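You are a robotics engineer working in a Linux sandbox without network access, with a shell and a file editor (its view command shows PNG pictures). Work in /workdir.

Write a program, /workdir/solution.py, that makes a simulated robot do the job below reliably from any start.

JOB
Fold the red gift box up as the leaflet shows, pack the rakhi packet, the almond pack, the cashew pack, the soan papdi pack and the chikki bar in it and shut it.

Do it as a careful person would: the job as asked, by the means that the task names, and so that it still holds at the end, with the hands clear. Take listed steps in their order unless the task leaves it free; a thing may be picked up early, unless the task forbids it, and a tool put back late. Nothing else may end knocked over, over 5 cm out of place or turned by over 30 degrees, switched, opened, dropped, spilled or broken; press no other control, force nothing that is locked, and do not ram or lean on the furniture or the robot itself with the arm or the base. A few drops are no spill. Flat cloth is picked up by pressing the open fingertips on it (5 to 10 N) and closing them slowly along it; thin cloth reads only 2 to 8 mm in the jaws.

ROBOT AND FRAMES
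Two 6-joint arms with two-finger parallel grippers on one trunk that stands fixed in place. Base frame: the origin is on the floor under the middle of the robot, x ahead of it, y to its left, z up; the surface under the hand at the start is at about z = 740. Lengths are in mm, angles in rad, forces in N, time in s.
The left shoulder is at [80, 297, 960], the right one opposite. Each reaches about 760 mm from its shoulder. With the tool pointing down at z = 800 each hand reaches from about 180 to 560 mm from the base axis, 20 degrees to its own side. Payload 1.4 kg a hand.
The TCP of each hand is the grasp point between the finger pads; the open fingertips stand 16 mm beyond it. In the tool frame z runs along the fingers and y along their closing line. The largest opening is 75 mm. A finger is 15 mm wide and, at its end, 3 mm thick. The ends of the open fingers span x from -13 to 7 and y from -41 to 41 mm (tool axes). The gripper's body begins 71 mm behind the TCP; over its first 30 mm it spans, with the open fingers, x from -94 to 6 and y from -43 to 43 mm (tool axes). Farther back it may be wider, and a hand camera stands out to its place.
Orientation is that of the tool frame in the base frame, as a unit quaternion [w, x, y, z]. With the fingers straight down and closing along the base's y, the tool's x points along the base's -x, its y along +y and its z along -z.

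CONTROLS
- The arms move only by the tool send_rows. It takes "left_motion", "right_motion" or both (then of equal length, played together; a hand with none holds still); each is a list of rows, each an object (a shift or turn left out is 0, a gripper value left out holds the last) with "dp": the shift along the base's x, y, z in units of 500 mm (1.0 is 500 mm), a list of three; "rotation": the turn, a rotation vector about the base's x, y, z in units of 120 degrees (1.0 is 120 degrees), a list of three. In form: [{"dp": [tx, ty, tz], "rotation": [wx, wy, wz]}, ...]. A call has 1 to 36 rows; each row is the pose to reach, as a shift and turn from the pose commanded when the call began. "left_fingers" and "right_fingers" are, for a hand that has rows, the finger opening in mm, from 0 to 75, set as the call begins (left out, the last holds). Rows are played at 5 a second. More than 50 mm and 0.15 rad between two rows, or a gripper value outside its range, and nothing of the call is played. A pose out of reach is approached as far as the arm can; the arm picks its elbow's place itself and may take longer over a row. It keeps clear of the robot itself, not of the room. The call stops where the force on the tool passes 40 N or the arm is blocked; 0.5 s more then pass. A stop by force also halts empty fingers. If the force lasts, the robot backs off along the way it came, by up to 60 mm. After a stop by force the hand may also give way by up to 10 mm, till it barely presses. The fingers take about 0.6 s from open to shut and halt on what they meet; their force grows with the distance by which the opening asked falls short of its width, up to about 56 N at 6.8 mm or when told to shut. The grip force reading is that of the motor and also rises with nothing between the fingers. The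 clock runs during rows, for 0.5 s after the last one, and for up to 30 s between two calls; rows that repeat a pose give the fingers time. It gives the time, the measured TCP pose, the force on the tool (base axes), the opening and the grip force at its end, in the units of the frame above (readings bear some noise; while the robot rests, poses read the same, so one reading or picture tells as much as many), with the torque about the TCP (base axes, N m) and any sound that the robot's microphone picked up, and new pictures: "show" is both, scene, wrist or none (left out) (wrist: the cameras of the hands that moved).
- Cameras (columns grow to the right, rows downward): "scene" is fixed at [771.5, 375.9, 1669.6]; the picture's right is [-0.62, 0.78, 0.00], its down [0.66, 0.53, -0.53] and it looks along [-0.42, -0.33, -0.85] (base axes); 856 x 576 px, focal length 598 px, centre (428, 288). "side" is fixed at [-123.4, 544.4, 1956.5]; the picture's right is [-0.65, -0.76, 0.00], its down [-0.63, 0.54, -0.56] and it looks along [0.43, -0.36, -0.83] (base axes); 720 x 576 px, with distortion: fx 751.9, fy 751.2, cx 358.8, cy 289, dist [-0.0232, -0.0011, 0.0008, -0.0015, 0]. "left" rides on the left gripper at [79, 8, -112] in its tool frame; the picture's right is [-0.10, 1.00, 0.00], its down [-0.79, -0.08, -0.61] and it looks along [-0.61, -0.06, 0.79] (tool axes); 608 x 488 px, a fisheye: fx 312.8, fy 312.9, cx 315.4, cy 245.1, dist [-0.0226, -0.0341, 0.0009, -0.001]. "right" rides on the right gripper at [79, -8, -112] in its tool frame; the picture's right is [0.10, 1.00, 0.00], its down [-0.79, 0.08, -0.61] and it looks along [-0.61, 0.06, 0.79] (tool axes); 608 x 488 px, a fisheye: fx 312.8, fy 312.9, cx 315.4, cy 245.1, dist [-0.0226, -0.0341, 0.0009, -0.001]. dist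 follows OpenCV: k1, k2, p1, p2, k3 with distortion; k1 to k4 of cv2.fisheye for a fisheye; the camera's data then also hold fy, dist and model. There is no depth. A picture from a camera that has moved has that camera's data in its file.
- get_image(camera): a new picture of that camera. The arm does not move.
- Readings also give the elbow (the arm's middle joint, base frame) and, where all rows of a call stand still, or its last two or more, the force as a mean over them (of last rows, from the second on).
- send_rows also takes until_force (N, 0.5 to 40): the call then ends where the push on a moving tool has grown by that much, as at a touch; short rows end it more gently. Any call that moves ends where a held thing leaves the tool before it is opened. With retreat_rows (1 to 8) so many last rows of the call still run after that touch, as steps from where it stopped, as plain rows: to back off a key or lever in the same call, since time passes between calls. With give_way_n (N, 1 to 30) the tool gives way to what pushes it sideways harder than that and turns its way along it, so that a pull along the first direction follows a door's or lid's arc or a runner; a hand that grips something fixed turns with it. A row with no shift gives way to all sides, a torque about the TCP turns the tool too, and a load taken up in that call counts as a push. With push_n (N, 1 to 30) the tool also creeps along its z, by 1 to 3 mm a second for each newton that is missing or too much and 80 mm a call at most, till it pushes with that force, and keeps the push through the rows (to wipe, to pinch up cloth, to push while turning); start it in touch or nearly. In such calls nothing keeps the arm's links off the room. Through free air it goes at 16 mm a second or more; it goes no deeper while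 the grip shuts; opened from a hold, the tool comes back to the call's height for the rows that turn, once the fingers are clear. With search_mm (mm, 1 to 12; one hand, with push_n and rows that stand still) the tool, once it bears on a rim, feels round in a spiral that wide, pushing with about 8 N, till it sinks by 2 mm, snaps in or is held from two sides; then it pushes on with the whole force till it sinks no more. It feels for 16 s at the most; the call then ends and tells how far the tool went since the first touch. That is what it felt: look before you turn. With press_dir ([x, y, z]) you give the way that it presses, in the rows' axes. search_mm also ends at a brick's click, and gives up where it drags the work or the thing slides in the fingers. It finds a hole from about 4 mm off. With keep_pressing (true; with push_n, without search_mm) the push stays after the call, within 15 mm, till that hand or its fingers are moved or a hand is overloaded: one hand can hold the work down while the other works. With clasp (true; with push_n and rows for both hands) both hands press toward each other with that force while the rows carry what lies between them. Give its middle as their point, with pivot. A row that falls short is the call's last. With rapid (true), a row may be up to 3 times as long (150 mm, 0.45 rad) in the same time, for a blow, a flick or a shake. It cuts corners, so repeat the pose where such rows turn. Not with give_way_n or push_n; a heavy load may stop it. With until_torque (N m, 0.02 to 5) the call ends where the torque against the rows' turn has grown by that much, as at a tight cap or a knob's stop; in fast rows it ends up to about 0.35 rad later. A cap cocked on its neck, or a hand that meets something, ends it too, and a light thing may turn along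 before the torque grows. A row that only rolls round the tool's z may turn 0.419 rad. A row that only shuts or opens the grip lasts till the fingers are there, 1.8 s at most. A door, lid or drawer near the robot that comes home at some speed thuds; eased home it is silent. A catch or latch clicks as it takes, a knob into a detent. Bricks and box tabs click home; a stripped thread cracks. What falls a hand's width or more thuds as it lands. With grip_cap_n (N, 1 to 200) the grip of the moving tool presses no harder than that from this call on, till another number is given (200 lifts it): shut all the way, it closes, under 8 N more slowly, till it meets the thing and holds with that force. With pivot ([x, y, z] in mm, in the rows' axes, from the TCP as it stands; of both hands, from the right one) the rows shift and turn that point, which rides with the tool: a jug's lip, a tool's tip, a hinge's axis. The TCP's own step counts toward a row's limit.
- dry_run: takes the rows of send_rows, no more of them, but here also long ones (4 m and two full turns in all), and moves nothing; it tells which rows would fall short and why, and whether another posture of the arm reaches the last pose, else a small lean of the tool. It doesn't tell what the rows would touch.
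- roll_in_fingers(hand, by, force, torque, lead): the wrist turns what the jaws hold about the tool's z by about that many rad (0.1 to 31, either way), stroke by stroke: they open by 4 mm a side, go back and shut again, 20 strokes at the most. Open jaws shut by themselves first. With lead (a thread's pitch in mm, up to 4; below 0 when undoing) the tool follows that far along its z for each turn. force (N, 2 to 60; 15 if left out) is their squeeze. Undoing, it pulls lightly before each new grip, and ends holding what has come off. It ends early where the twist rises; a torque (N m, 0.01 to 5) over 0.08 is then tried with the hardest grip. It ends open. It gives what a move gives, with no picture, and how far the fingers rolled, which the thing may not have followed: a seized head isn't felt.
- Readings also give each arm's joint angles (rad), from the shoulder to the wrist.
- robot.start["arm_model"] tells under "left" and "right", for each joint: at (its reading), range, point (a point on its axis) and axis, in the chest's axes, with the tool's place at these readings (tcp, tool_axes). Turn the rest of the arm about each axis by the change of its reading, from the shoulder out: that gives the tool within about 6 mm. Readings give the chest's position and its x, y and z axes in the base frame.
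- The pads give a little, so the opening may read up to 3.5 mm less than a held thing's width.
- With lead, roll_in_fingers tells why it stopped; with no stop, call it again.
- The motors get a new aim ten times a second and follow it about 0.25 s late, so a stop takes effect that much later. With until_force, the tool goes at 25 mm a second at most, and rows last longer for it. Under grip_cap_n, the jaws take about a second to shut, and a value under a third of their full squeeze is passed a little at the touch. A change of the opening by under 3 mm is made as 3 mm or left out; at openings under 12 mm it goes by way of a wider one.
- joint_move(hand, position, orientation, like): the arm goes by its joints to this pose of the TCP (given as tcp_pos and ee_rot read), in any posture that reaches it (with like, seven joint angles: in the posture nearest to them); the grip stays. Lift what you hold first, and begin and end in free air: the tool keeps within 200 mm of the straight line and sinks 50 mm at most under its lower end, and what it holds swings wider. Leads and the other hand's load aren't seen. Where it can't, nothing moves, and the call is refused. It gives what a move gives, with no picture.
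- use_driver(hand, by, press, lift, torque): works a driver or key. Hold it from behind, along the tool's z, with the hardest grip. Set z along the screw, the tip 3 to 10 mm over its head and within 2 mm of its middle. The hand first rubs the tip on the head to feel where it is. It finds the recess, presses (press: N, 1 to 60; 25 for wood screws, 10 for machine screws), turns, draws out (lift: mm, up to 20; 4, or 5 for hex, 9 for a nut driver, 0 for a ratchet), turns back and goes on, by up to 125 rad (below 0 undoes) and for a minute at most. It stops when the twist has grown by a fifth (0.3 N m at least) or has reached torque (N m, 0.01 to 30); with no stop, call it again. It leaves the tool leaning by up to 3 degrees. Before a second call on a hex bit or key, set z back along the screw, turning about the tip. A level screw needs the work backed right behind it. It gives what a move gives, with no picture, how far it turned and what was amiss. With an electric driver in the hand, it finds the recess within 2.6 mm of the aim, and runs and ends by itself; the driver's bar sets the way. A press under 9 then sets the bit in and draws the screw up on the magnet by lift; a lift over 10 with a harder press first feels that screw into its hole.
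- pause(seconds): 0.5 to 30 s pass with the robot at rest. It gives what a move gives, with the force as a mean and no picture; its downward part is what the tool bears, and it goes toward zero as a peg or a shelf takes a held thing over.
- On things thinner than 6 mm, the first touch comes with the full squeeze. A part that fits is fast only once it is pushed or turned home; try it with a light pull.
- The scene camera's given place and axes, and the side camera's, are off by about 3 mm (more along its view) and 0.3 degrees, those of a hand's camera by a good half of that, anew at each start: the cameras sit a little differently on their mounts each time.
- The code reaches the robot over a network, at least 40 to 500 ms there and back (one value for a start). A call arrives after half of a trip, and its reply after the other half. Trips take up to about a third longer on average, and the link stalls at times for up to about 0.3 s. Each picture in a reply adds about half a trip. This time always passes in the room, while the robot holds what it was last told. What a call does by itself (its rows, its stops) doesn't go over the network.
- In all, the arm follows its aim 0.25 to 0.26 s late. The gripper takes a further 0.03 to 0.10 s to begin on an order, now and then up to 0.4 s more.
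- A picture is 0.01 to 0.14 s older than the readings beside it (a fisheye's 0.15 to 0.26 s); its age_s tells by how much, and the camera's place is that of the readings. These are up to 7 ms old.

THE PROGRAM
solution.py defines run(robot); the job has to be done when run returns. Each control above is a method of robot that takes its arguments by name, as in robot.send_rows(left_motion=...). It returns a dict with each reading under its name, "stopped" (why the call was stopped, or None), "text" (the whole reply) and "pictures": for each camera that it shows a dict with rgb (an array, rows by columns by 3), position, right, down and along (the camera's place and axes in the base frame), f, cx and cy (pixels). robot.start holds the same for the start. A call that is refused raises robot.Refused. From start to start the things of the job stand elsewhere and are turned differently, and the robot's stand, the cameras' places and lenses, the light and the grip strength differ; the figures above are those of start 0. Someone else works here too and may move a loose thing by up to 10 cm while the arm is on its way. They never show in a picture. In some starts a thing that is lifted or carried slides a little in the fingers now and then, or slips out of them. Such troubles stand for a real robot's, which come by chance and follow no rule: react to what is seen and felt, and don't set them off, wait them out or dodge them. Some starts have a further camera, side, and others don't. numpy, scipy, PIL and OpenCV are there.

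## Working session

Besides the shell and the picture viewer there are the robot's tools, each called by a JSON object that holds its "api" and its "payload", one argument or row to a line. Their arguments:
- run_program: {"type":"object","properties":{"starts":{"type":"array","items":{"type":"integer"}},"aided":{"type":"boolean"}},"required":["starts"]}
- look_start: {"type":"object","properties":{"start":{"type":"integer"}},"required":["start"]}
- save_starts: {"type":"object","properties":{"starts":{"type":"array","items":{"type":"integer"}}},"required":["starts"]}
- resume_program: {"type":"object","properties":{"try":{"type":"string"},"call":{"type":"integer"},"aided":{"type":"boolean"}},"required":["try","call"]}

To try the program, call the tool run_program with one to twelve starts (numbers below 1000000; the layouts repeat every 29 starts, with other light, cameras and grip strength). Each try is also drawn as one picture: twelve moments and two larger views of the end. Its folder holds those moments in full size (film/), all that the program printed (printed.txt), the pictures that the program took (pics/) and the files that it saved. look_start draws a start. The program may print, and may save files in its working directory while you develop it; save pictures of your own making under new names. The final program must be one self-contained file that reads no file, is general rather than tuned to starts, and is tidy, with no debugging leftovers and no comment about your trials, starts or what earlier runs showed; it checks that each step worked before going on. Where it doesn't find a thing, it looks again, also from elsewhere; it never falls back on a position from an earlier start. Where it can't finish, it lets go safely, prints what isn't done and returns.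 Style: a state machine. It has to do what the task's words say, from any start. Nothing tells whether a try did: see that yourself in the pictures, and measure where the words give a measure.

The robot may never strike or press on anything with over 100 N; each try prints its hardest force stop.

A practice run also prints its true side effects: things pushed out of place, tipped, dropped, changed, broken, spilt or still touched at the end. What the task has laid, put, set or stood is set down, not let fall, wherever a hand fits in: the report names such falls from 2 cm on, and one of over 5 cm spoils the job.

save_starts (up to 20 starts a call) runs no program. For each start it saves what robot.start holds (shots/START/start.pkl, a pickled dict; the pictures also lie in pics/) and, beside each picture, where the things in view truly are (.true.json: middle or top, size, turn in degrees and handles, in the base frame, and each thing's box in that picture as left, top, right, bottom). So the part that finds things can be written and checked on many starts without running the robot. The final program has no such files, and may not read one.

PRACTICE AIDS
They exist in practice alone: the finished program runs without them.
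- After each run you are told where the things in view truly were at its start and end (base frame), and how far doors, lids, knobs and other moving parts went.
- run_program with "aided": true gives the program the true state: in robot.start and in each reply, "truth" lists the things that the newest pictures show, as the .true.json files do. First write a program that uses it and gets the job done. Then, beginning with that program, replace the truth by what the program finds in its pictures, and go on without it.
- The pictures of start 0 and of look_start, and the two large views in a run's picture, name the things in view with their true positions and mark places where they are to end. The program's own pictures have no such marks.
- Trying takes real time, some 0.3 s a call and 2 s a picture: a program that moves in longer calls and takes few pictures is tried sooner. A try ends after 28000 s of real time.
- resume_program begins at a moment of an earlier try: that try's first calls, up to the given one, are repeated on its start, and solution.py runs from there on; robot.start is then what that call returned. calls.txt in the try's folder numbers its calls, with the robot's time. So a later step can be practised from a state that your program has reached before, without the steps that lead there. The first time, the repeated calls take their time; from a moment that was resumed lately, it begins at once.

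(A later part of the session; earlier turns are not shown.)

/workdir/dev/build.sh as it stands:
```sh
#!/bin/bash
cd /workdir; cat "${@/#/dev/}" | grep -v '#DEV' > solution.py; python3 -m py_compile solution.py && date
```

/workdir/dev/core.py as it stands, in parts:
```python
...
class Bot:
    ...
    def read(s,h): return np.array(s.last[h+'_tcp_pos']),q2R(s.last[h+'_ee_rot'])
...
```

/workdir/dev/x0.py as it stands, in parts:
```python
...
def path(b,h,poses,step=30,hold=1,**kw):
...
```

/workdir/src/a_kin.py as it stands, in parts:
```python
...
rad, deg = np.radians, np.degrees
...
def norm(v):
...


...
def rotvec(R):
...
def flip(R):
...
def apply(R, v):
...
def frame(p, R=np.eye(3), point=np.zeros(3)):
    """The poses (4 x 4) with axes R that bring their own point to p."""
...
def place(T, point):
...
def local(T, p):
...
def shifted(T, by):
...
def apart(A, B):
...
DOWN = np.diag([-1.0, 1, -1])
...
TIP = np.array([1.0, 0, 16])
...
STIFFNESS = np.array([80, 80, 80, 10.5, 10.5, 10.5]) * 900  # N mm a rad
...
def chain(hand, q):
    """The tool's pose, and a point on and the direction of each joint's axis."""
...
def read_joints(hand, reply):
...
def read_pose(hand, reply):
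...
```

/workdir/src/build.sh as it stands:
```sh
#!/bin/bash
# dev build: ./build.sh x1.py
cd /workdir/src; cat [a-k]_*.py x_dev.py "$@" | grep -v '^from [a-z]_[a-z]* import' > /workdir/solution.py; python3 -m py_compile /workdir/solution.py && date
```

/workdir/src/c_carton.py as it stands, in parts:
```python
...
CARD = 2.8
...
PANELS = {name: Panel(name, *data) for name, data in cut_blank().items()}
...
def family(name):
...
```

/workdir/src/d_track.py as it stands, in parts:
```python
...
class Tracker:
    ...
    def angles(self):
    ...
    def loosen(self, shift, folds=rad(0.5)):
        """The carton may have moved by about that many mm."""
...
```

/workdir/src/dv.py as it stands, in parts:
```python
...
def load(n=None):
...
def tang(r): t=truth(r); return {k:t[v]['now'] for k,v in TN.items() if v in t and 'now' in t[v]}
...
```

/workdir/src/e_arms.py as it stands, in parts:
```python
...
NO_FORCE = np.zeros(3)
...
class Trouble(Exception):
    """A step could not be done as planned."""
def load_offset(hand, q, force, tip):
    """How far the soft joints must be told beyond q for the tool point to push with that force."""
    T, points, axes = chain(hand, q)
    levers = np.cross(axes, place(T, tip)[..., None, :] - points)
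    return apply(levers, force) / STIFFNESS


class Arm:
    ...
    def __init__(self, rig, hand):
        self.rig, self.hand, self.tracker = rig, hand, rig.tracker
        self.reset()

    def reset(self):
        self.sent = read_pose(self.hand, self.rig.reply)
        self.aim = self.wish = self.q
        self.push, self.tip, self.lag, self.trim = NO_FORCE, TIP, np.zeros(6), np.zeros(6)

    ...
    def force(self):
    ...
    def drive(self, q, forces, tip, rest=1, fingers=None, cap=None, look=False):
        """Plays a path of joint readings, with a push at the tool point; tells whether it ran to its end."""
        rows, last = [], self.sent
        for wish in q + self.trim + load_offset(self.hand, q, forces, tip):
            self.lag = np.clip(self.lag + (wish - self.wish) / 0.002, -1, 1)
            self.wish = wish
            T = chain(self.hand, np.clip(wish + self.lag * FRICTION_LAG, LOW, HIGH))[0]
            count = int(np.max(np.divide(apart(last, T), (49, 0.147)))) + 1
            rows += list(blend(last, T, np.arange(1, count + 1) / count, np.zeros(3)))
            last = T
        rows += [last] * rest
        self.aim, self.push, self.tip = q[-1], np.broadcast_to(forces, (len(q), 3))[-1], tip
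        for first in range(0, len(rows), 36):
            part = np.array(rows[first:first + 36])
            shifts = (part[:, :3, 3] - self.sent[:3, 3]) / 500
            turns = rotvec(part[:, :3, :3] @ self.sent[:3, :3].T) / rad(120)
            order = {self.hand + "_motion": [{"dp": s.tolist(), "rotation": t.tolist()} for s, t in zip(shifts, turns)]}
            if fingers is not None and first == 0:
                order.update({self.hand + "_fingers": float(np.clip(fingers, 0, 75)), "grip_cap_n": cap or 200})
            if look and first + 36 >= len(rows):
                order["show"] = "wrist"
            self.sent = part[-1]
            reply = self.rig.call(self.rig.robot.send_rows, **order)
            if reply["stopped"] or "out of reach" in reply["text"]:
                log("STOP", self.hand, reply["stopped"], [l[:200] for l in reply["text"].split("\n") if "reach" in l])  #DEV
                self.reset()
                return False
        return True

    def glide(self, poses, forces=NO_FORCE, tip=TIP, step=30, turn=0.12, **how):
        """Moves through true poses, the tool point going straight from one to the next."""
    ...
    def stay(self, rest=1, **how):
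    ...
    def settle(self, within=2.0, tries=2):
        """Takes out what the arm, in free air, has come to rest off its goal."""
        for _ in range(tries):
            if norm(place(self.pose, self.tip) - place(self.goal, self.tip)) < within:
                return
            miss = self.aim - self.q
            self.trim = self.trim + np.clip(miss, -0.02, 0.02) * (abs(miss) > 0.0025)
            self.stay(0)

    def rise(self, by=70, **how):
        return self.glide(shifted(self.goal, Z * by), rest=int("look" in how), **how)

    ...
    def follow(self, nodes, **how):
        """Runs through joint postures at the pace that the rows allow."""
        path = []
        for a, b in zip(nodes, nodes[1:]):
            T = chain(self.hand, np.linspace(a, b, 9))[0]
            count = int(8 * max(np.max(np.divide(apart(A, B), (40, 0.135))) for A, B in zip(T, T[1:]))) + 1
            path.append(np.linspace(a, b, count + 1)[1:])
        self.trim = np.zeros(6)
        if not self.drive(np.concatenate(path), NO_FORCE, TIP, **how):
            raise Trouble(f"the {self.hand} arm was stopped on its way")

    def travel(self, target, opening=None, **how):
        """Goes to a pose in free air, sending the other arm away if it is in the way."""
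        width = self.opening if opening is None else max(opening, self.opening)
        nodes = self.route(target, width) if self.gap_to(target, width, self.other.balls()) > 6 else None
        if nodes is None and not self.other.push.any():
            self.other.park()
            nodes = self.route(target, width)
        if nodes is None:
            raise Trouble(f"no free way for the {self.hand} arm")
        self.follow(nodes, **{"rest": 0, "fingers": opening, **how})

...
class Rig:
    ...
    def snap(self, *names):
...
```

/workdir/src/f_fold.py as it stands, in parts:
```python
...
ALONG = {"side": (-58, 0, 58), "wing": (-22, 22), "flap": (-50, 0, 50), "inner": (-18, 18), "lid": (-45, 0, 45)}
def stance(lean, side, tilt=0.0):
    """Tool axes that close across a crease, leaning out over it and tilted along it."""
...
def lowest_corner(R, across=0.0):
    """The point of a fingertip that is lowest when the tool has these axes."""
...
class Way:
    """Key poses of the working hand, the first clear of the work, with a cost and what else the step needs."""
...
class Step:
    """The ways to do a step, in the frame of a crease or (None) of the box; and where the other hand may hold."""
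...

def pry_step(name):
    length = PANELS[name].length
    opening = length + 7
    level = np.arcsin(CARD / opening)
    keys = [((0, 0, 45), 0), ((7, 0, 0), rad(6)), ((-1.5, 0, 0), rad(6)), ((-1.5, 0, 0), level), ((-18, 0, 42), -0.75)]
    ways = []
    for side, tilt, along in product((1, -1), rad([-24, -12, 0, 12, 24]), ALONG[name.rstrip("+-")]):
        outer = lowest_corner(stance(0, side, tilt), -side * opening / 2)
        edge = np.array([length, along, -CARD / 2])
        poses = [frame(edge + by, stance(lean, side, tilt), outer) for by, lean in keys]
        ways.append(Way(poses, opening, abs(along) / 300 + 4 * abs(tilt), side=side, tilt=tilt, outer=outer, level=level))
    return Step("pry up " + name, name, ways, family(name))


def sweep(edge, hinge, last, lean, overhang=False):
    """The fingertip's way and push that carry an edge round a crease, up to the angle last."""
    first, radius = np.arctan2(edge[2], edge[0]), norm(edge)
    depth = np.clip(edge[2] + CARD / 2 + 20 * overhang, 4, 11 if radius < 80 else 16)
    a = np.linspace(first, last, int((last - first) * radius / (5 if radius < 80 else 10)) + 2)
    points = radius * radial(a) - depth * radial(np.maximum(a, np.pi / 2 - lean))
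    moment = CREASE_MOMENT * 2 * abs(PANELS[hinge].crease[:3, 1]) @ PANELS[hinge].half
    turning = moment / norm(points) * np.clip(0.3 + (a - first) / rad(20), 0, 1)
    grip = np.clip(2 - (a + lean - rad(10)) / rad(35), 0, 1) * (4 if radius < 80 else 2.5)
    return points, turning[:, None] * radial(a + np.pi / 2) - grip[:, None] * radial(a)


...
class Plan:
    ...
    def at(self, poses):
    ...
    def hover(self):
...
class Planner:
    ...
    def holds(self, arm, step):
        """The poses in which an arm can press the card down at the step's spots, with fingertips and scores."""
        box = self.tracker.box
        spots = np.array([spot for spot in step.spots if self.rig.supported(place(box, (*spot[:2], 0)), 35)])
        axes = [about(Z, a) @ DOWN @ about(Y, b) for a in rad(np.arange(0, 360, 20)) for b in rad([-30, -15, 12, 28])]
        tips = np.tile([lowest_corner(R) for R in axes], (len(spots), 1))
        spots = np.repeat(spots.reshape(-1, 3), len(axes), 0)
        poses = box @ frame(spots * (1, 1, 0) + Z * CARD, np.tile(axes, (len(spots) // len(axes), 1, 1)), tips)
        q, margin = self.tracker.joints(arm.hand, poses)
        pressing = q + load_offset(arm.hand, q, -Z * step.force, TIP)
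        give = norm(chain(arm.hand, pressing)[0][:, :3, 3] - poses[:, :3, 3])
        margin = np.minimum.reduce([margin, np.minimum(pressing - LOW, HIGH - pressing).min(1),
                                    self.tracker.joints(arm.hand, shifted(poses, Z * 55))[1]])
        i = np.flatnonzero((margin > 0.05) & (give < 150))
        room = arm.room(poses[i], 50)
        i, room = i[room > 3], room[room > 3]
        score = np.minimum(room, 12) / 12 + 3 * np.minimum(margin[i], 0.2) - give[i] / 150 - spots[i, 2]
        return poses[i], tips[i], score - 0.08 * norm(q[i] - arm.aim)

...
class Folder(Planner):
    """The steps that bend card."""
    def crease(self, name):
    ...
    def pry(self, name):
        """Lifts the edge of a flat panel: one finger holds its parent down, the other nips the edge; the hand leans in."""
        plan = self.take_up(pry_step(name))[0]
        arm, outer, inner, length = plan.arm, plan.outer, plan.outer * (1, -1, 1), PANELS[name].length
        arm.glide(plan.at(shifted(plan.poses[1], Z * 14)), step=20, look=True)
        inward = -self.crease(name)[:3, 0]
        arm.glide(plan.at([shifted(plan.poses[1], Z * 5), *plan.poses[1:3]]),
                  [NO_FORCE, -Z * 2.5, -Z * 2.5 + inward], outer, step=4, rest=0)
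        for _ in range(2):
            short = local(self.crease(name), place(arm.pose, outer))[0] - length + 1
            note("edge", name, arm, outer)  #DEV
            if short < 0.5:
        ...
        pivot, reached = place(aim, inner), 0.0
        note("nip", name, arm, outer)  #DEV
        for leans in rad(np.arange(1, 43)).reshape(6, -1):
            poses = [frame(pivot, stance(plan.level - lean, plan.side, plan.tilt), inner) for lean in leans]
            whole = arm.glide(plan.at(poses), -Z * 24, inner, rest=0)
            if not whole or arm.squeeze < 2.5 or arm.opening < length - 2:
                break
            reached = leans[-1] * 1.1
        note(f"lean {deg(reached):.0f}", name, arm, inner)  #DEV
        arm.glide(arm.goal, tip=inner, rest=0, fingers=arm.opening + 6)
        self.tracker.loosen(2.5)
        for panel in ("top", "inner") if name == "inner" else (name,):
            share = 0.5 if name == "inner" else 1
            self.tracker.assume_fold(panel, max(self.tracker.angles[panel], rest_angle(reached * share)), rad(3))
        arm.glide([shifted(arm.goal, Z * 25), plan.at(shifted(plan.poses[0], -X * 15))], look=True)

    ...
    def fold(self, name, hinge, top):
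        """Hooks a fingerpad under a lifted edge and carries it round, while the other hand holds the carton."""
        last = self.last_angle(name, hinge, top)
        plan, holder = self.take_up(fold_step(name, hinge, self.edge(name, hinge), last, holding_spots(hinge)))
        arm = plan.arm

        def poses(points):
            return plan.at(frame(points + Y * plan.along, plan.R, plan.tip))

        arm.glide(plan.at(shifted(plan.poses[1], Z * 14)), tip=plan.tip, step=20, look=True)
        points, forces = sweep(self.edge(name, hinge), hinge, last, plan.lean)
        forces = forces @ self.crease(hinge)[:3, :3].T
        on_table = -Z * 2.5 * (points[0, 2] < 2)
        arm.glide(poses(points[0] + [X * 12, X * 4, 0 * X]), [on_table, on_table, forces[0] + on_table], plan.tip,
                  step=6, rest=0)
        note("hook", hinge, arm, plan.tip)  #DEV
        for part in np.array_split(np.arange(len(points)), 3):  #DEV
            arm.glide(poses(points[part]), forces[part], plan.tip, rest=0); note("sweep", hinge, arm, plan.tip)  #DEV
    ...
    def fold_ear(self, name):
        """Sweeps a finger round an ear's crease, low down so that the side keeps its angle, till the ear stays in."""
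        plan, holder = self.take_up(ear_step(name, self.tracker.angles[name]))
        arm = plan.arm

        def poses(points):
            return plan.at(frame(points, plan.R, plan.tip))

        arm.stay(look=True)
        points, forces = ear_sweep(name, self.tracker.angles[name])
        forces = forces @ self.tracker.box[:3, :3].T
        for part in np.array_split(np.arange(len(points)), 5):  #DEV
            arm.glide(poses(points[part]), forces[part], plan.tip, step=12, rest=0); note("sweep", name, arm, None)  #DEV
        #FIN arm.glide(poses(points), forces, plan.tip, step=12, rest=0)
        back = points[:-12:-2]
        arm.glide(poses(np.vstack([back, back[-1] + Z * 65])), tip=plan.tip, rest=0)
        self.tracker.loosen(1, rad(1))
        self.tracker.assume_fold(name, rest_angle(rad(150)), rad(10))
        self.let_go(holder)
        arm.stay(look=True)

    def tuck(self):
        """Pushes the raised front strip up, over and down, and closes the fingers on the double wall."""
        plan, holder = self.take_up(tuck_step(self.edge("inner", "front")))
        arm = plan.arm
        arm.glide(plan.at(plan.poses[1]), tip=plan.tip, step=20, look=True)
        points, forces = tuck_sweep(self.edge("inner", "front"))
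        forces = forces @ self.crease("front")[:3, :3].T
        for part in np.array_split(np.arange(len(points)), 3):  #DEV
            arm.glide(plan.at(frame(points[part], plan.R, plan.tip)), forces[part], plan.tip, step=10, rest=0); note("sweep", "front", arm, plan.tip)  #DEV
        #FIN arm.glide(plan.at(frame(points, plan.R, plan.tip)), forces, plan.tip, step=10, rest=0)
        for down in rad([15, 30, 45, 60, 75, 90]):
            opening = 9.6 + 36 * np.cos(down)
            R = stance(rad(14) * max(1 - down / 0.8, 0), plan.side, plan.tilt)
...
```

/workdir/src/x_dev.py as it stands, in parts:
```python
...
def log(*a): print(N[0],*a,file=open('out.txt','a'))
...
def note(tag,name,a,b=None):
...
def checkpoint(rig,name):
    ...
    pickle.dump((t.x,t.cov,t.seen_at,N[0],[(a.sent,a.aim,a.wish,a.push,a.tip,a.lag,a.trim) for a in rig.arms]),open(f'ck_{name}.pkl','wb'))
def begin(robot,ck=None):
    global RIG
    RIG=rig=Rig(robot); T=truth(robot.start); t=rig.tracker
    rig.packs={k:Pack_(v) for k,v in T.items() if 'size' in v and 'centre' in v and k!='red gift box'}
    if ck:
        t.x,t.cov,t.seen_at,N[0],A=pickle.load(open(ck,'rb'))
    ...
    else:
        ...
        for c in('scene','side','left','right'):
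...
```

```bash
cd /workdir/runs/021_start12; cut -c1-210 out.txt | head -120
```

```text
0 see scene 0.99 321 [-0.4 -0.1] 0.4 
0 see side 0.99 325 [-0.  0.] 0.5 
0 see left 0.97 279 [-0.2 -0. ] 0.5 
0 see right 0.97 206 [-0.3 -0.1] 0.5 
0 t=0 PRY UP INNER  left score 1.83 at [  17. -178.   19.] z [0.02, -0.1, -0.99] x [-1.0, -0.2, 0.0] 
2 see left 0.94 151 [-0.4 -0.1] 0.5 
3   edge [56.9 18.6 -1.4] aim [50.4 18.  -1.4] w 59.1 g 1.2 F [4. 2. 4.]  [408.0, 62.0] -170.0
4   edge [55.4 18.7 -1.1] aim [43.4 18.  -1.4] w 59.1 g 1.4 F [5. 1. 3.]  [408.0, 62.0] -170.0
6   press [54.  20.7 -4.3] aim [50.4 18.  -1.4] w 59.1 g 0.4 F [-1. -0. 27.]  [408.0, 62.0] -170.0
7   nip [53.6 20.8 -4.3] aim [50.4 18.  -1.4] w 56.1 g 6.6 F [-1. -1. 26.]  [408.0, 63.0] -170.0
13   lean 46 [-10.   21.6  -2.9] aim [-8.4 18.   1.4] w 53.5 g 5.8 F [ 2.  1. 25.] top=22 inner=21 [408.0, 63.0] -170.0
15 see left 0.89 126 [-1. -0.] 0.5 
15 CHECKPOINT pried top=5 inner=6 | truth top=6 inner=4
15 t=34 PRY UP SIDE-  left score 0.62 at [-134.  -55.   20.] z [-0.06, -0.22, -0.97] x [-0.2, 1.0, -0.2] 
17 see left 0.69 217 [-1.   0.1] 0.5 
18   edge [51.1 57.1 -1.4] aim [51.7 58.  -1.4] w 59.7 g 1.0 F [-3.  2.  2.]  [407.0, 63.0] -170.0
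19   press [50.1 58.7 -8.3] aim [50.6 58.  -1.4] w 59.4 g 0.0 F [ 3. -1. 25.]  [407.0, 63.0] -169.0
20   nip [49.9 58.3 -8.3] aim [50.6 58.  -1.4] w 58.4 g 11.9 F [ 2. -0. 25.]  [407.0, 63.0] -169.0
25 STOP left stopped in row 7 (left hand): the arm was blocked (hand on something outside); the commanded pose is now the measured one []
25   lean 31 [-4.9 56.2  0.7] aim [-4.9 56.2  0.7] w 50.8 g 0.1 F [-1.  1.  4.] side-=14 [407.0, 62.0] -169.0
27 see left 0.59 177 [0.3 0.2] -0.3 
27 t=66 FOLD SIDE-  left score 1.41 at [-130.  -61.   24.] z [-0.06, -0.52, -0.85] x [-0.2, 0.8, -0.5] | right score 2.72 at [36. 61. 19.] z [-0.18, 0.1, -0.98] x [-0.9, 0.5, 0.2] gap 45
31 see left 0.84 177 [0.2 0.4] -0.3 
32   hook [48.3 54.1  0.8] aim [51.1 58.  -1.3] w 74.9 g 0.1 F [4. 0. 5.]  [406.0, 62.0] -169.0
33   sweep [-18.5  61.8  19.2] aim [27.8 58.  35.4] w 74.9 g 0.1 F [ 3. -1. -0.] side-=8 [406.0, 62.0] -169.0
34   sweep [-59.6  65.8  22.1] aim [-11.2  58.   42.7] w 74.9 g 0.1 F [ 3. -2. -0.] side-=8 [406.0, 62.0] -169.0
35   sweep [-76.1  69.8   2.4] aim [-39.3  58.   20. ] w 74.6 g 0.1 F [2. 1. 7.] side-=8 [406.0, 62.0] -169.0
38 see left 0.64 169 [ 0. -0.] -0.2 side-=79/8
39 see scene 0.98 241 [0.1 0.1] -0.2 
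39 CHECKPOINT side- top=5 inner=5 side-=7 | truth top=6 inner=4 side-=8
39 t=92 PRY UP SIDE+  left score 1.69 at [133. -57.  19.] z [0.1, 0.02, -0.99] x [-0.2, 1.0, 0.0] 
42 see left 0.91 160 [0.1 0.1] -0.2 
43   edge [ 65.5 -60.8  -2.6] aim [ 51.7 -58.   -1.4] w 59.7 g 0.1 F [ 4. -1.  9.]  [408.0, 62.0] -170.0
44   edge [ 54.3 -61.3  -2.2] aim [ 37.4 -58.   -1.4] w 59.7 g 0.1 F [ 5. -2.  9.]  [418.0, 62.0] -171.0
46   press [ 61.2 -63.7  -6.7] aim [ 51.7 -58.   -1.4] w 60.1 g 0.4 F [ 0. -0. 31.]  [418.0, 62.0] -171.0
47   nip [ 58.5 -63.4  -6.6] aim [ 51.7 -58.   -1.4] w 50.5 g 0.8 F [-1.  1. 30.]  [416.0, 62.0] -171.0
48   lean 0 [ -2.6 -62.5  -4.7] aim [ -8.4 -58.    1.4] w 50.2 g 0.0 F [-0.  1. 30.]  [416.0, 62.0] -171.0
50 see left 0.86 176 [-0.2  0.9] 0.4 
50 t=115 PRY UP SIDE+  left score 1.62 at [133. -57.  19.] z [0.1, 0.02, -0.99] x [-0.2, 1.0, 0.0] 
52 see left 0.91 159 [-0.4  0.7] 0.4 
53   edge [ 64.5 -61.   -1.9] aim [ 51.7 -58.   -1.4] w 60.1 g 0.1 F [5. 0. 9.]  [419.0, 61.0] -171.0
54   edge [ 57.  -61.9  -0.4] aim [ 38.4 -58.   -1.4] w 60.1 g 0.0 F [ 5. -1.  8.]  [425.0, 62.0] -172.0
56   press [ 57.6 -63.   -6.3] aim [ 51.7 -58.   -1.4] w 60.1 g 0.1 F [-3. -1. 32.]  [432.0, 62.0] -173.0
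57   nip [ 57.1 -62.9  -6.4] aim [ 51.7 -58.   -1.4] w 52.1 g 7.2 F [-1. -1. 31.]  [429.0, 62.0] -172.0
58   lean 0 [ -6.2 -62.9  -4.4] aim [ -8.4 -58.    1.4] w 48.8 g 0.1 F [-0.  0. 29.]  [429.0, 62.0] -172.0
60 see left 0.85 176 [-0.7  1.5] 0.1 
60 t=136 PRY UP SIDE+  left score 1.38 at [133. -57.  19.] z [0.1, 0.01, -0.99] x [-0.1, 1.0, 0.0] 
62 see left 0.91 159 [-0.7  1.2] 0.1 
63   edge [ 67.3 -60.9  -0.6] aim [ 51.7 -58.   -1.4] w 60.1 g 1.8 F [ 6. -2. 11.]  [429.0, 62.0] -172.0
64   edge [ 53.4 -61.7  -0.3] aim [ 35.6 -58.   -1.4] w 59.7 g 0.1 F [ 5. -1.  8.]  [441.0, 62.0] -173.0
66   press [ 59.5 -62.   -6.3] aim [ 51.7 -58.   -1.4] w 60.1 g 0.1 F [-2. -0. 32.]  [443.0, 62.0] -174.0
67   nip [ 59.4 -62.1  -6.5] aim [ 51.7 -58.   -1.4] w 57.1 g 6.5 F [-3. -0. 33.]  [442.0, 62.0] -173.0
68   lean 0 [ -6.4 -62.   -4.5] aim [ -8.4 -58.    1.4] w 48.2 g 0.0 F [-2.  0. 29.]  [441.0, 62.0] -173.0
70 see left 0.82 177 [-0.4  2.3] -0.1 
70 t=156 FOLD SIDE+  right score 1.32 at [132.  61.  19.] z [0.09, 0.51, -0.85] x [0.2, -0.8, -0.5] | left score 2.67 at [ -4. -61.  19.] z [-0.19, -0.09, -0.98] x [-0.9, -0.4, 0.2] gap 38
74 see right 0.9 162 [-0.7  2.1] -0.1 
75   hook [49.2 66.3 -2.1] aim [52.5 58.  -5.4] w 74.9 g 0.3 F [2. 0. 2.]  [442.0, 62.0] -173.0
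76   sweep [-2.9 49.8 50. ] aim [36.  58.  34.6] w 74.9 g 0.1 F [ 1. -1. -1.]  [442.0, 62.0] -173.0
77   sweep [-36.   56.5  55.8] aim [-8.3 58.  48.5] w 74.9 g 0.1 F [2. 1. 0.]  [442.0, 62.0] -173.0
78   sweep [-47.8  65.7  14.9] aim [-43.8  58.   22.3] w 74.9 g 0.1 F [3. 2. 1.]  [442.0, 62.0] -173.0
81 see right 0.58 138 [-1.5  2.4] -0.2 side+=82/0
82 see scene 1.0 275 [-0.5  0.4] -0.2 
82 CHECKPOINT side+ top=6 inner=5 side-=8 | truth top=6 inner=4 side-=8
82 t=186 FOLD FORE-  left score 1.37 at [ -89. -136.   31.] z [-0.14, -0.26, -0.96] x [0.2, -1.0, 0.2] | right score 3.16 at [ 40. 168.  20.] z [-0.07, 0.25, -0.97] x [0.3, -0.9, -0.3] gap 101
86 see left 0.96 124 [-0.5  0.3] -0.2 
87   sweep [ -50.2 -129.5   10.1] aim [ -53.3 -130.    16.3] w 74.9 g 0.1 F [-4.  0.  1.] side-=8 [440.0, 62.0] -173.0
88   sweep [ -19.7 -106.1   11.2] aim [ -29.5 -111.5   16.3] w 74.9 g 0.1 F [-4. -1.  0.]  [440.0, 61.0] -173.0
89   sweep [-17.2 -75.6  10.1] aim [-23.3 -82.   16.3] w 74.9 g 0.0 F [ 4. -1.  1.] side-=8 [440.0, 61.0] -173.0
90   sweep [-28.7 -54.9  11.5] aim [-32.2 -61.1  16.3] w 74.9 g 0.1 F [ 3. -2.  1.] side-=8 [440.0, 61.0] -173.0
91   sweep [-53.2 -43.6  12.4] aim [-50.4 -47.4  16.3] w 74.9 g 0.1 F [ 2. -1.  1.] side-=8 [440.0, 61.0] -173.0
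94 see left 0.69 143 [ 0.9 -0.2] -0.6 fore-=80/-0
94 CHECKPOINT fore- top=6 inner=5 side-=8 | truth top=6 inner=4
94 t=210 FOLD FORE+  left score 1.51 at [  87. -124.   31.] z [0.11, -0.27, -0.96] x [-0.3, -0.9, 0.2] | right score 3.21 at [ 39. 172.  20.] z [-0.3, 0.4, -0.87] x [0.5, -0.7, -0.5] gap 106
98 see left 0.96 135 [ 0.6 -0.6] -0.6 
99   sweep [  94.5 -121.1    9.1] aim [  53.8 -117.    16.3] w 74.9 g 0.5 F [ 6. -5. 12.]  [439.0, 62.0] -172.0
100   sweep [  85.4 -109.7    7.1] aim [ 30.1 -98.5  16.3] w 74.9 g 0.4 F [ 6. -7. 10.]  [439.0, 62.0] -172.0
101   sweep [ 72.3 -88.7   7.2] aim [ 23.9 -69.   16.3] w 74.9 g 0.5 F [ 6. -9. 12.]  [440.0, 61.0] -172.0
102   sweep [ 68.3 -72.8   8.8] aim [ 32.8 -48.1  16.3] w 74.9 g 0.1 F [ -1. -10.  14.]  [440.0, 61.0] -172.0
103   sweep [ 66.8 -62.2  10.7] aim [ 50.9 -34.4  16.3] w 74.9 g 0.2 F [ -3. -12.  13.]  [440.0, 61.0] -172.0
106 see left 0.83 149 [1.6 1.1] 0.4 fore+=73/0
106 CHECKPOINT fore+ top=6 inner=5 side+=2 side-=9 | truth top=6 inner=4
106 t=231 FOLD AFT-  right score -0.08 at [-86. 136.  26.] z [-0.05, 0.24, -0.97] x [-0.1, 1.0, 0.2] | left score 3.23 at [  39. -111.   20.] z [0.1, 0.24, -0.97] x [-0.4, -0.9, -0.3] gap 43
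110 see right 0.85 185 [1.7 1.3] 0.3 
111   sweep [-46.5 129.5   6.2] aim [-53.3 130.1  10.5] w 74.9 g 0.1 F [-5. -0. -1.]  [440.0, 61.0] -173.0
112   sweep [-21.2 104.5   7.6] aim [-29.4 111.8  10.5] w 74.9 g 0.1 F [-3. -0. -1.]  [440.0, 61.0] -173.0
113   sweep [-24.1  73.2  13.9] aim [-22.8  82.5  10.5] w 74.9 g 0.1 F [6. 2. 2.] side-=8 [440.0, 61.0] -173.0
114   sweep [-37.6  55.5  16.2] aim [-31.5  61.4  10.5] w 74.9 g 0.2 F [3. 1. 1.] side-=8 [440.0, 61.0] -173.0
115   sweep [-61.3  44.3  17.2] aim [-49.6  47.5  10.5] w 74.9 g 0.0 F [5. 1. 1.] side-=8 [440.0, 61.0] -173.0
118 see right 0.69 138 [1.4 1.2] 0.2 aft-=78/-0
118 CHECKPOINT aft- top=6 inner=5 side+=2 side-=9 | truth top=6 inner=4
118 t=258 FOLD AFT+  right score 1.53 at [ 87. 124.  31.] z [0.04, 0.29, -0.96] x [-0.5, 0.8, 0.2] | left score 3.17 at [   1. -109.   19.] z [-0.08, -0.19, -0.98] x [-0.4, -0.9, 0.2] gap 49
122 see right 0.92 130 [0.7 1.7] 0.3 
123   sweep [ 45.9 114.5  19.2] aim [ 53.9 117.   16.3] w 74.9 g 0.1 F [1. 1. 0.]  [440.0, 61.0] -173.0
124   sweep [21.6 92.1 21.9] aim [30.1 98.5 16.3] w 74.9 g 0.1 F [-1.  0.  0.]  [440.0, 61.0] -173.0
125   sweep [26.5 62.5 19.3] aim [23.9 69.  16.3] w 74.9 g 0.0 F [2. 2. 1.]  [440.0, 61.0] -173.0
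126   sweep [39.7 41.3 17.2] aim [32.8 48.1 16.3] w 74.9 g 0.0 F [-2. -1. -1.]  [440.0, 61.0] -173.0
127   sweep [64.6 33.2 11.6] aim [51.  34.3 16.3] w 74.9 g 0.1 F [ 0. -1. -0.]  [440.0, 61.0] -173.0
130 see right 0.69 169 [1.5 0.9] 0.2 aft+=71/0
130 CHECKPOINT aft+ top=6 inner=5 side+=2 side-=10 | truth top=6 inner=4
131 see scene 1.0 226 [0.6 0.7] 0.2 
131 t=279 FOLD FRONT  left score 1.82 at [ -18. -173.   22.] z [0.02, -0.17, -0.98] x [-1.0, -0.1, 0.0] | right score 2.83 at [36. 49. 19.] z [-0.13, 0.17, -0.98] x [-0.6, 0.8, 0.2] gap 44
135 see left 0.91 128 [0.4 0.4] 0.3 
136   hook [116.9  -7.7  -0.4] aim [109.1 -18.   -1.2] w 74.9 g 0.2 F [5. 2. 8.] top=6 inner=4 side-=8 [440.0, 61.0] -173.0
137   sweep [93.1 -6.1 34.7] aim [ 94.8 -18.   44.6] w 74.9 g 0.2 F [ 4. -1. -0.] front=9 top=16 inner=14 side-=8 [440.0, 61.0] -173.0
138   sweep [59.1 -6.  74.4] aim [ 54.5 -18.   85.4] w 74.9 g 0.1 F [ 3. -0. -1.] front=32 top=22 inner=19 side-=8 [440.0, 61.0] -173.0
139   sweep [ 0.9 -6.7 95. ] aim [  0.9 -18.  100.5] w 74.9 g 0.1 F [4. 3. 3.] front=73 top=20 inner=16 side-=8 [440.0, 61.0] -173.0
142 see left 0.96 155 [ 0.8 -0.2] 0.4 front=36/34 top=6/9
143 see scene 0.96 197 [0.3 0.1] 0.3 
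143 CHECKPOINT strip front=34 top=9 inner=6 side-=9 | truth front=34 top=9 inner=7 side-=8
143 t=302 TUCK IN THE FRONT  left score 1.97 at [  -0. -216.   66.] z [0.03, -0.24, -0.97] x [-1.0, -0.1, 0.0] | right score 3.07 at [21. 64. 19.] z [-0.17, 0.11, -0.98] x [-0.8, 0.5, 0.2] gap 76
147 see left 0.84 99 [ 0.3 -0. ] 0.3 
148   sweep [23.3 11.6 83.2] aim [26.8 -0.  89.6] w 45.9 g 0.0 F [ 1.  1. -0.] front=67 top=12 inner=10 [440.0, 61.0] -173.0
149   sweep [-36.   11.8  79.3] aim [-25.6  -0.   85.6] w 45.9 g 0.0 F [2. 2. 2.] front=107 top=12 inner=10 [440.0, 61.0] -173.0
150   sweep [-44.1  11.3  45.1] aim [-43.8  -0.   56.9] w 46.2 g 0.9 F [1. 1. 4.] front=133 top=11 inner=8 [440.0, 61.0] -173.0
151   down [-44.2  11.8  38. ] aim [-43.   -0.   44.3] w 46.2 g 0.5 F [1. 1. 5.] front=140 top=11 inner=7 [440.0, 61.0] -173.0
152   down [-44.3  11.7  37.2] aim [-39.4  -0.   36.1] w 41.2 g 0.1 F [1. 2. 7.] front=140 top=11 inner=7 [440.0, 61.0] -173.0
153   down [-44.9  11.3  36.1] aim [-33.7  -0.   29.1] w 34.3 g 0.1 F [ 2.  1. 10.] front=141 top=11 inner=7 [440.0, 61.0] -173.0
154   down [-42.3  10.2  35.6] aim [-26.2  -0.   23.7] w 27.7 g 1.3 F [-1.  1. 11.] front=141 top=11 inner=7 [440.0, 61.0] -173.0
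155   down [-41.4   9.5  36.2] aim [-17.5  -0.   20.3] w 19.5 g 1.9 F [-3. -1.  9.] front=141 top=11 inner=7 [440.0, 61.0] -173.0
156   down [-24.8   5.4  30.4] aim [-8.2 -0.  19.1] w 7.6 g 0.0 F [0. 0. 4.] front=134 top=9 inner=7 [440.0, 61.0] -173.0
```

```bash
cd /workdir/src; cat > /tmp/q.py <<'E'
import sys; sys.path.insert(0,'/workdir/src')
from dv import *
L=load(21)
for d in L[7:13]+L[18:35]:
    T=read_pose('left',d); print(d['n'],round(d['time_s'],1),T[:3,3],deg(rotvec(T[:3,:3]@DOWN.T)),deg(read_joints('left',d)),d['left_contact_force'],d['left_gripper_width'],d['left_finger_force'],{k:v for k,v in tang(d).items() if k in('side-','inner')})
print(L[24]['text'][:600])
E
python3 /tmp/q.py; sed -n 20,27p ../runs/021_start12/calls.txt | cut -c1-400
```

```text
8 19.7 [358.8 220.6 756.6] [ 4.  -0.9 11.2] [-13.6  35.2  23.5  31.7   4.1 -24.9] [0.1, 1.6, 26.2] 55.8 12.1 {'inner': 3.5, 'side-': -0.0}
9 21.8 [359.2 217.3 759.9] [10.8 -0.7 11.3] [-17.   37.2  19.6  36.8  10.2 -28.7] [0.8, 1.0, 26.5] 55.4 10.8 {'inner': 7.3, 'side-': -0.0}
10 23.9 [360.1 213.5 762.5] [17.6  0.  11.4] [-20.2  40.3  14.5  43.1  15.8 -32.8] [-0.3, 1.2, 24.6] 55.1 8.3 {'inner': 11.0, 'side-': -0.0}
11 26.1 [360.5 209.3 764.4] [24.4  0.5 11.5] [-23.1  44.2   8.9  49.7  20.9 -37.1] [-1.7, 1.1, 26.9] 54.8 7.5 {'inner': 14.6, 'side-': -0.0}
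12 28.2 [360.8 205.  765.9] [31.   1.4 11.6] [-25.6  49.    2.2  57.5  25.2 -41.7] [-1.0, 2.1, 25.1] 54.5 5.4 {'inner': 14.8, 'side-': -0.0}
13 30.3 [360.9 201.  766.5] [38.   2.  11.6] [-28.   54.3  -4.7  65.4  29.4 -46.7] [-1.7, 2.1, 25.0] 53.5 5.8 {'inner': 21.3, 'side-': -0.0}
19 44.1 [516.2 136.2 753.7] [ -8.8  -9.6 -78.4] [-20.5  60.1 -24.9  49.  -10.5  57.8] [3.1, -0.8, 24.7] 59.4 0.0 {'inner': 4.1, 'side-': 0.0}
20 50.2 [516.  135.8 753.7] [ -8.8  -9.5 -78.6] [-20.6  60.2 -24.9  49.  -10.4  57.7] [2.0, 0.0, 24.8] 58.4 11.9 {'inner': 4.1, 'side-': 0.1}
21 52.3 [513.5 135.4 758.6] [ -4.1 -14.8 -78.9] [-21.6  53.2 -12.1  37.   -7.8  56.9] [2.9, -1.6, 22.7] 58.4 11.2 {'inner': 4.1, 'side-': 7.5}
22 54.4 [508.6 134.3 762.5] [  1.5 -19.5 -79.2] [-23.3  47.7  -1.1  25.7  -3.8  56. ] [3.0, -0.3, 21.8] 57.8 8.0 {'inner': 4.1, 'side-': 15.8}
23 56.5 [503.9 133.3 765.9] [  6.9 -24.3 -79.3] [-25.1  43.5   8.1  15.    0.3  55.5] [3.0, -0.4, 22.4] 57.4 5.5 {'inner': 4.2, 'side-': 23.7}
24 58.7 [499.8 132.1 768.5] [ 12.2 -28.7 -79.1] [-26.9  40.8  15.6   5.3   4.6  55.3] [3.3, -0.4, 21.9] 56.8 8.5 {'inner': 4.2, 'side-': 31.0}
25 61.9 [504.8 132.5 778.9] [ 19.3 -36.  -78.4] [-28.3  38.3  23.5  -8.4   9.5  56.3] [-0.8, 0.6, 4.3] 50.8 0.1 {'inner': 4.2, 'side-': 14.3}
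26 63.3 [506.4 131.7 781.4] [ 19.7 -36.6 -78.3] [-28.4  38.1  23.4  -8.6   9.7  56.4] [1.2, 0.5, 0.5] 57.1 0.1 {'inner': 4.2, 'side-': 14.3}
27 65.5 [493.2 132.3 797. ] [ -8.5  -9.9 -78.6] [-22.   50.5 -17.   50.  -10.3  56.3] [-5.2, 1.4, 0.9] 57.1 0.0 {'inner': 4.2, 'side-': 14.3}
28 67.6 [507.5 141.7 808.3] [-28.9 -17.6 -74.9] [-13.1  54.3 -24.7  56.9 -31.2  62.8] [0.2, 0.4, -0.3] 74.9 0.1 {'inner': 4.2, 'side-': 14.3}
29 70.9 [507.6 141.9 808.2] [-28.9 -17.6 -74.9] [-13.1  54.3 -24.8  56.9 -31.2  62.8] [-2.4, -0.2, 0.4] 74.9 0.0 {'inner': 4.2, 'side-': 14.3}
30 74.2 [507.7 142.  808.1] [-28.9 -17.6 -74.9] [-13.1  54.3 -24.8  56.9 -31.2  62.8] [-1.7, 0.5, 0.2] 74.9 0.1 {'side-': 14.3}
31 75.6 [512.8 141.4 775.3] [-28.6 -18.1 -74.9] [-13.   57.9 -23.8  51.9 -31.2  62.9] [0.3, -0.3, 1.5] 74.9 0.0 {'side-': 8.3}
32 77.9 [508.3 138.1 765.8] [-28.4 -19.5 -75.1] [-13.4  56.6 -18.9  46.6 -31.6  62.4] [3.5, 0.8, 4.8] 74.9 0.1 {'inner': 4.2, 'side-': 0.0}
33 80.6 [445.3 133.1 788.3] [-34.  -11.1 -72.2] [-15.3  49.6  -9.9  52.9 -33.3  59.9] [3.4, -0.2, -0.5] 74.9 0.1 {'inner': 4.2, 'side-': 7.6}
34 83.1 [404.4 128.8 791.4] [-33.6 -10.2 -72.2] [-17.7  41.8   3.6  46.2 -32.7  57.2] [3.3, -1.2, -0.5] 74.9 0.1 {'inner': 4.2, 'side-': 7.6}
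35 85.7 [386.8 128.6 771.1] [-32.  -11.6 -72. ] [-18.8  39.6  12.7  36.5 -31.6  54.9] [2.2, 1.1, 6.6] 74.6 0.1 {'inner': 4.2, 'side-': 7.6}
time_s: 61.9
left_tcp_pos: [504.8, 132.5, 778.9]
left_ee_rot: [0.284, 0.618, 0.717, 0.152]
left_contact_force: [-0.8, 0.6, 4.3]
left_ft_torque: [0.06, -0.14, 0.04]
left_gripper_width: 50.8
left_finger_force: 0.1
left_joint angles: [0.494, 0.668, 0.0, 1.981, -0.147, 1.737, -0.983]
left_elbow: [220.9, 213.1, 1166.9]
right_tcp_pos: [311.0, -367.1, 953.0]
right_ee_rot: [-0.006, -0.001, 1.0, -0.004]
right_contact_force: [0.4, -0.4, -0.3]
right_ft_torque: [-0.01, -0.01, -0.01]
right_gripper_width: 74.9
right_finger_force: 0.1
right_joint angles: [-0.218, 0.131, 0.0, 1.796, 1.225, 1.581, -0.218]
righ
20 50.2 s send_rows
21 52.3 s send_rows
22 54.4 s send_rows
23 56.5 s send_rows
24 58.7 s send_rows
25 61.9 s send_rows
26 63.3 s send_rows
27 65.5 s send_rows
```

```bash
cd /workdir/src; cat > /tmp/q.py <<'E'
import sys; sys.path.insert(0,'/workdir/src')
from dv import *
from e_arms import *
L=load(21)
for d in L[10:13]+L[20:25]:
    q=read_joints('left',d); T=chain('left',q)[0]
    for s in (1,-1):
        tip=np.array([0,30*s,16.])
        if place(T,tip)[2]<place(T,tip*(1,-1,1))[2]: break
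    o=load_offset('left',q,-Z*24,tip); C=chain('left',q+o)[0]; print(d['n'],deg(o),C[:3,3]-T[:3,3],np.round(apart(C,T),2).tolist(),np.round(apart(C,T)[1],2))
print(L[24]['text'][600:])
E
python3 /tmp/q.py; grep -h -o "blocked[^\]]*" ../runs/*/out.txt ../runs/*/printed.txt | sort | uniq -c
```

```text
11 [  0.    5.8   2.3 -10.8  -2.5  -2.5] [  1.4 -10.1 -51.5] [52.49, 0.09] 0.09
12 [  0.    5.8   2.  -14.   -4.3  -3.2] [ 10.5 -20.4 -60.8] [64.97, 0.16] 0.16
13 [  0.    5.8   1.7 -17.   -5.8  -3.8] [ 17.2 -29.7 -71.5] [79.37, 0.23] 0.23
21 [0.  8.4 4.4 0.7 0.6 0.3] [-62.   26.7 -78.6] [103.63, 0.23] 0.23
22 [ 0.   8.4  4.6  4.5 -1.  -0.4] [-80.8  31.3 -78.8] [117.14, 0.31] 0.31
23 [ 0.   8.3  4.9  8.2 -2.7 -1.1] [-98.2  36.7 -82.1] [133.16, 0.38] 0.38
24 [ 0.   8.3  5.  11.2 -4.3 -1.8] [-110.8   41.4  -86. ] [146.28, 0.43] 0.43
25 [ 0.   8.4  5.3 16.  -5.8 -2.7] [-129.    49.6  -99.4] [170.24, 0.53] 0.53
t_elbow: [113.1, -312.0, 1221.9]
left joints allow a turn about the tool's z of: [1.047, -3.142]
chest position: [-0.1, 0.0, 960.0]
chest axes: [[1.0, 0.0001, 0.0], [-0.0001, 1.0, 0.0], [0.0, 0.0, 1.0]]
stops so far: 1
stopped in row 7 (left hand): the arm was blocked (hand on something outside); the commanded pose is now the measured one
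      2 blocked 
```

```bash
cd /workdir/src; python3 - <<'E'
import re
s=open('e_arms.py').read()
s=s.replace('''    """How far the soft joints must be told beyond q for the tool point to push with that force."""
    T, points, axes = chain(hand, q)
    levers = np.cross(axes, place(T, tip)[..., None, :] - points)
    return apply(levers, force) / STIFFNESS
''','''    """How far the soft joints must be told beyond q for the tool point to push with that force; and its share of
    the most that the arm may trail its command."""
    T, points, axes = chain(hand, q)
    levers = np.cross(axes, place(T, tip)[..., None, :] - points)
    offset = apply(levers, force) / STIFFNESS
    return offset, np.maximum(norm(apply(flip(levers), offset)) / 140, norm(apply(flip(axes), offset)) / 0.42)
''')
s=s.replace('''        for wish in q + self.trim + load_offset(self.hand, q, forces, tip):
''','''        offset, strain = load_offset(self.hand, q, forces, tip)
        for wish in q + self.trim + offset / np.maximum(strain, 1)[:, None]:
''')
s=s.replace('''        self.reset()

    def reset(self):
        self.sent''','''        self.reset()

    def reset(self):
        """Takes the measured pose for the commanded one, till the next rest in free air tells better."""
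        self.in_step = False
        self.sent''')
s=s.replace('''            raise Trouble(f"the {self.hand} arm was stopped on its way")
''','''            raise Trouble(f"the {self.hand} arm was stopped on its way")
        if not self.in_step:
            self.fall_in_step()

    def fall_in_step(self):
        self.stay(2)
        wanted, got = chain(self.hand, self.aim)[0], read_pose(self.hand, self.rig.reply)
        log("resync", self.hand, got[:3, 3] - wanted[:3, 3])  #DEV
        self.sent = frame(self.sent[:3, 3] + got[:3, 3] - wanted[:3, 3], self.sent[:3, :3] @ wanted[:3, :3].T @ got[:3, :3])
        self.in_step = True
        self.stay(0)
''')
s=s.replace('''        self.rig, self.hand, self.tracker = rig, hand, rig.tracker
        self.reset()
''','''        self.rig, self.hand, self.tracker = rig, hand, rig.tracker
        self.reset()
        self.in_step = True
''')
s=s.replace('''        for _ in range(tries):
            if norm(place''','''        for _ in range(tries):
            log("   settle", self.hand, place(self.pose, self.tip) - place(self.goal, self.tip), deg(self.q - self.aim))  #DEV
            if norm(place''')
s=s.replace('''    def rise(self''','''    def approach(self, pose, tip=TIP):
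        """Takes a close look from a pose just clear of the work, and comes to rest there exactly."""
        self.glide(pose, tip=tip, step=20, look=True)
        self.settle()

    def rise(self''')
open('e_arms.py','w').write(s)

s=open('f_fold.py').read()
s=s.replace('''        pressing = q + load_offset(arm.hand, q, -Z * step.force, TIP)
        give = norm(chain(arm.hand, pressing)[0][:, :3, 3] - poses[:, :3, 3])
''','''        offset, strain = load_offset(arm.hand, q, -Z * step.force, TIP)
        pressing = q + offset
''').replace("(give < 150)","(strain < 1.15)").replace("- give[i] / 150 -","- strain[i] -")
a=s.index("def pry_step"); b=s.index("def sweep")
s=s[:a]+'''def pry_step(name):
    length = PANELS[name].length
    level = np.arcsin(CARD / (length + 10))
    keys = [((6, 0, 45), level), ((6, 0, 0), level), ((-18, 0, 42), -0.7)]
    ways = []
    for side, tilt, along in product((1, -1), rad([-24, -12, 0, 12, 24]), ALONG[name.rstrip("+-")]):
        outer = lowest_corner(stance(0, side, tilt), -side * (length + 19) / 2)
        edge = np.array([length, along, -CARD / 2])
        poses = [frame(edge + by, stance(lean, side, tilt), outer) for by, lean in keys]
        ways.append(Way(poses, length + 19, abs(along) / 300 + 4 * abs(tilt), side=side, tilt=tilt, outer=outer, level=level))
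    return Step("pry up " + name, name, ways, family(name))


'''+s[b:]
a=s.index("        arm, outer, inner, length = plan.arm"); b=s.index("        note(f\"lean")
s=s[:a]+'''        arm, outer, length = plan.arm, plan.outer, PANELS[name].length
        middle, inner = outer * (1, 0, 1), outer * (1, -(length + 5) / plan.opening, 1)
        arm.approach(plan.at(shifted(plan.poses[1], Z * 12)), middle)
        arm.glide(plan.at([plan.poses[1]] * 2), [NO_FORCE, -Z * 9], middle, step=6, rest=0)
        note("land", name, arm, outer)  #DEV
        arm.stay(2, fingers=length + 7)
        note("draw", name, arm, outer * (1, arm.opening / plan.opening, 1))  #DEV
        pivot = np.append(local(self.crease(name), place(arm.pose, inner))[:2], CARD / 2)

        def leaning(leans):
            return plan.at([frame(pivot, stance(plan.level - lean, plan.side, plan.tilt), inner) for lean in leans])

        arm.glide(leaning([0]), -Z * 24, inner * (1, 0.7, 1), rest=0)
        arm.stay(2, fingers=length - 4, cap=10)
        note("nip", name, arm, outer * (1, arm.opening / plan.opening, 1))  #DEV
        reached = 0.0
        for leans in rad(np.arange(1.5, 39.5, 1.5))[2:].reshape(4, -1):
            if arm.squeeze < 2.5 or arm.opening < length - 2 or not arm.glide(leaning(leans), -Z * 24, inner, turn=0.03, rest=0):
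                break
            reached = leans[-1] * 1.1
'''+s[b:]
s=s.replace("        self.tracker.loosen(2.5)\n","        self.tracker.loosen(4)\n")
s=s.replace("arm.glide(plan.at(shifted(plan.poses[1], Z * 14)), tip=plan.tip, step=20, look=True)","arm.approach(plan.at(shifted(plan.poses[1], Z * 14)), plan.tip)")
s=s.replace("arm.glide(plan.at(plan.poses[1]), tip=plan.tip, step=20, look=True)","arm.approach(plan.at(plan.poses[1]), plan.tip)")
s=s.replace("        arm.stay(look=True)\n        points, forces = ear_sweep","        arm.approach(plan.hover(), plan.tip)\n        points, forces = ear_sweep")
open('f_fold.py','w').write(s)
s=open('x_dev.py').read()
s=s.replace("def begin(","""def need(rig,name,lo,hi=400):
    v=tang(rig.reply).get(name,deg(rig.tracker.angles[name]))
    if not lo<=v<=hi: raise Trouble(f'dev guard {name}={v}')
def begin(""")
open('x_dev.py','w').write(s)
E
cat > x1.py <<'E'
def run(robot):
    rig=begin(robot); f=Folder(rig); t=rig.tracker
    def lifted(name,hinge=None):
        for i in range(2):
            if f.edge(name,hinge or name)[2]>7: return
            f.pry(name)
    try:
        lifted('inner','front'); checkpoint(rig,'pried')
        for n in('side-','side+'):
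            lifted(n); need(rig,n,7); f.fold(n,n,rad(153)); rig.snap('scene'); checkpoint(rig,n); need(rig,n,60)
        for n in('fore-','fore+'):
            f.fold_ear(n); checkpoint(rig,n); need(rig,n,60)
        rig.snap('scene')
        f.fold('inner','front',rad(85)); rig.snap('scene'); checkpoint(rig,'strip'); need(rig,'front',20)
        f.tuck(); rig.snap('scene'); checkpoint(rig,'tuck')
    except Trouble as e: log('TROUBLE',e); print(e)
E
./build.sh x1.py; python3 mock.py 12; cut -c1-230 /tmp/m/out.txt | grep -v '  sweep\|  edge\| down \|settle' | head -22
```

```text
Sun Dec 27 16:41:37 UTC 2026
cpu 3.523773431777954
0 see scene 0.99 321 [-0.4 -0.1] 0.4 
0 see side 0.99 325 [-0.  0.] 0.5 
0 see left 0.97 279 [-0.2 -0. ] 0.5 
0 see right 0.97 206 [-0.3 -0.1] 0.5 
0 t=0 PRY UP INNER  left score 1.79 at [ -18. -170.   17.] z [0.01, -0.05, -1.0] x [-1.0, -0.2, 0.0] 
3   land [ 57.9 -18.   -1.4] aim [ 57.9 -18.   -1.4] w 70.9 g 9 F [-0.  0.  9.]  [408.0, 62.0] -170.0
4   draw [ 51.9 -18.   -1.1] aim [ 51.9 -18.   -1.1] w 58.900000000000006 g 9 F [-0.  0.  9.]  [408.0, 62.0] -170.0
6   nip [ 50.9 -18.   -1.2] aim [ 50.9 -18.   -1.2] w 56.900000000000006 g 9 F [-0.  0. 24.]  [408.0, 62.0] -170.0
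10   lean 43 [ -5.9 -18.    1.4] aim [ -5.9 -18.    1.4] w 56.900000000000006 g 9 F [-0.  0. 24.]  [408.0, 62.0] -170.0
12 CHECKPOINT pried top=5 inner=5 | truth 
12 t=22 PRY UP SIDE-  left score 0.83 at [-125.  -55.   18.] z [-0.0, -0.21, -0.98] x [-0.2, 1.0, -0.2] 
15   land [59.2 58.  -1.4] aim [59.2 58.  -1.4] w 72.19999999999999 g 9 F [0. 0. 9.]  [408.0, 62.0] -170.0
16   draw [53.2 58.  -1.1] aim [53.2 58.  -1.1] w 60.19999999999999 g 9 F [0. 0. 9.]  [408.0, 62.0] -170.0
18   nip [52.2 58.  -1.2] aim [52.2 58.  -1.2] w 58.19999999999999 g 9 F [ 0.  0. 24.]  [408.0, 62.0] -170.0
22   lean 43 [-5.9 58.   1.4] aim [-5.9 58.   1.4] w 58.19999999999999 g 9 F [ 0.  0. 24.]  [408.0, 62.0] -170.0
24 t=44 FOLD SIDE-  left score 1.42 at [-129.  -61.   29.] z [-0.06, -0.52, -0.85] x [-0.2, 0.8, -0.5] | right score 2.59 at [36. 61. 19.] z [-0.18, 0.1, -0.98] x [-0.9, 0.5, 0.2] gap 45
29   hook [49.1 58.   4.2] aim [49.1 58.   4.2] w 75.0 g 9 F [ 4. -0.  0.]  [408.0, 62.0] -170.0
36 CHECKPOINT side- top=5 inner=5 side-=82 | truth 
36 t=69 PRY UP SIDE+  left score 1.57 at [125. -57.  18.] z [0.04, 0.01, -1.0] x [-0.2, 1.0, 0.0] 
40   land [ 59.2 -58.   -1.4] aim [ 59.2 -58.   -1.4] w 72.19999999999999 g 9 F [0. 0. 9.]  [408.0, 62.0] -170.0
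41   draw [ 53.2 -58.   -1.1] aim [ 53.2 -58.   -1.1] w 60.19999999999999 g 9 F [0. 0. 9.]  [408.0, 62.0] -170.0
43   nip [ 52.2 -58.   -1.2] aim [ 52.2 -58.   -1.2] w 58.19999999999999 g 9 F [ 0.  0. 24.]  [408.0, 62.0] -170.0
```

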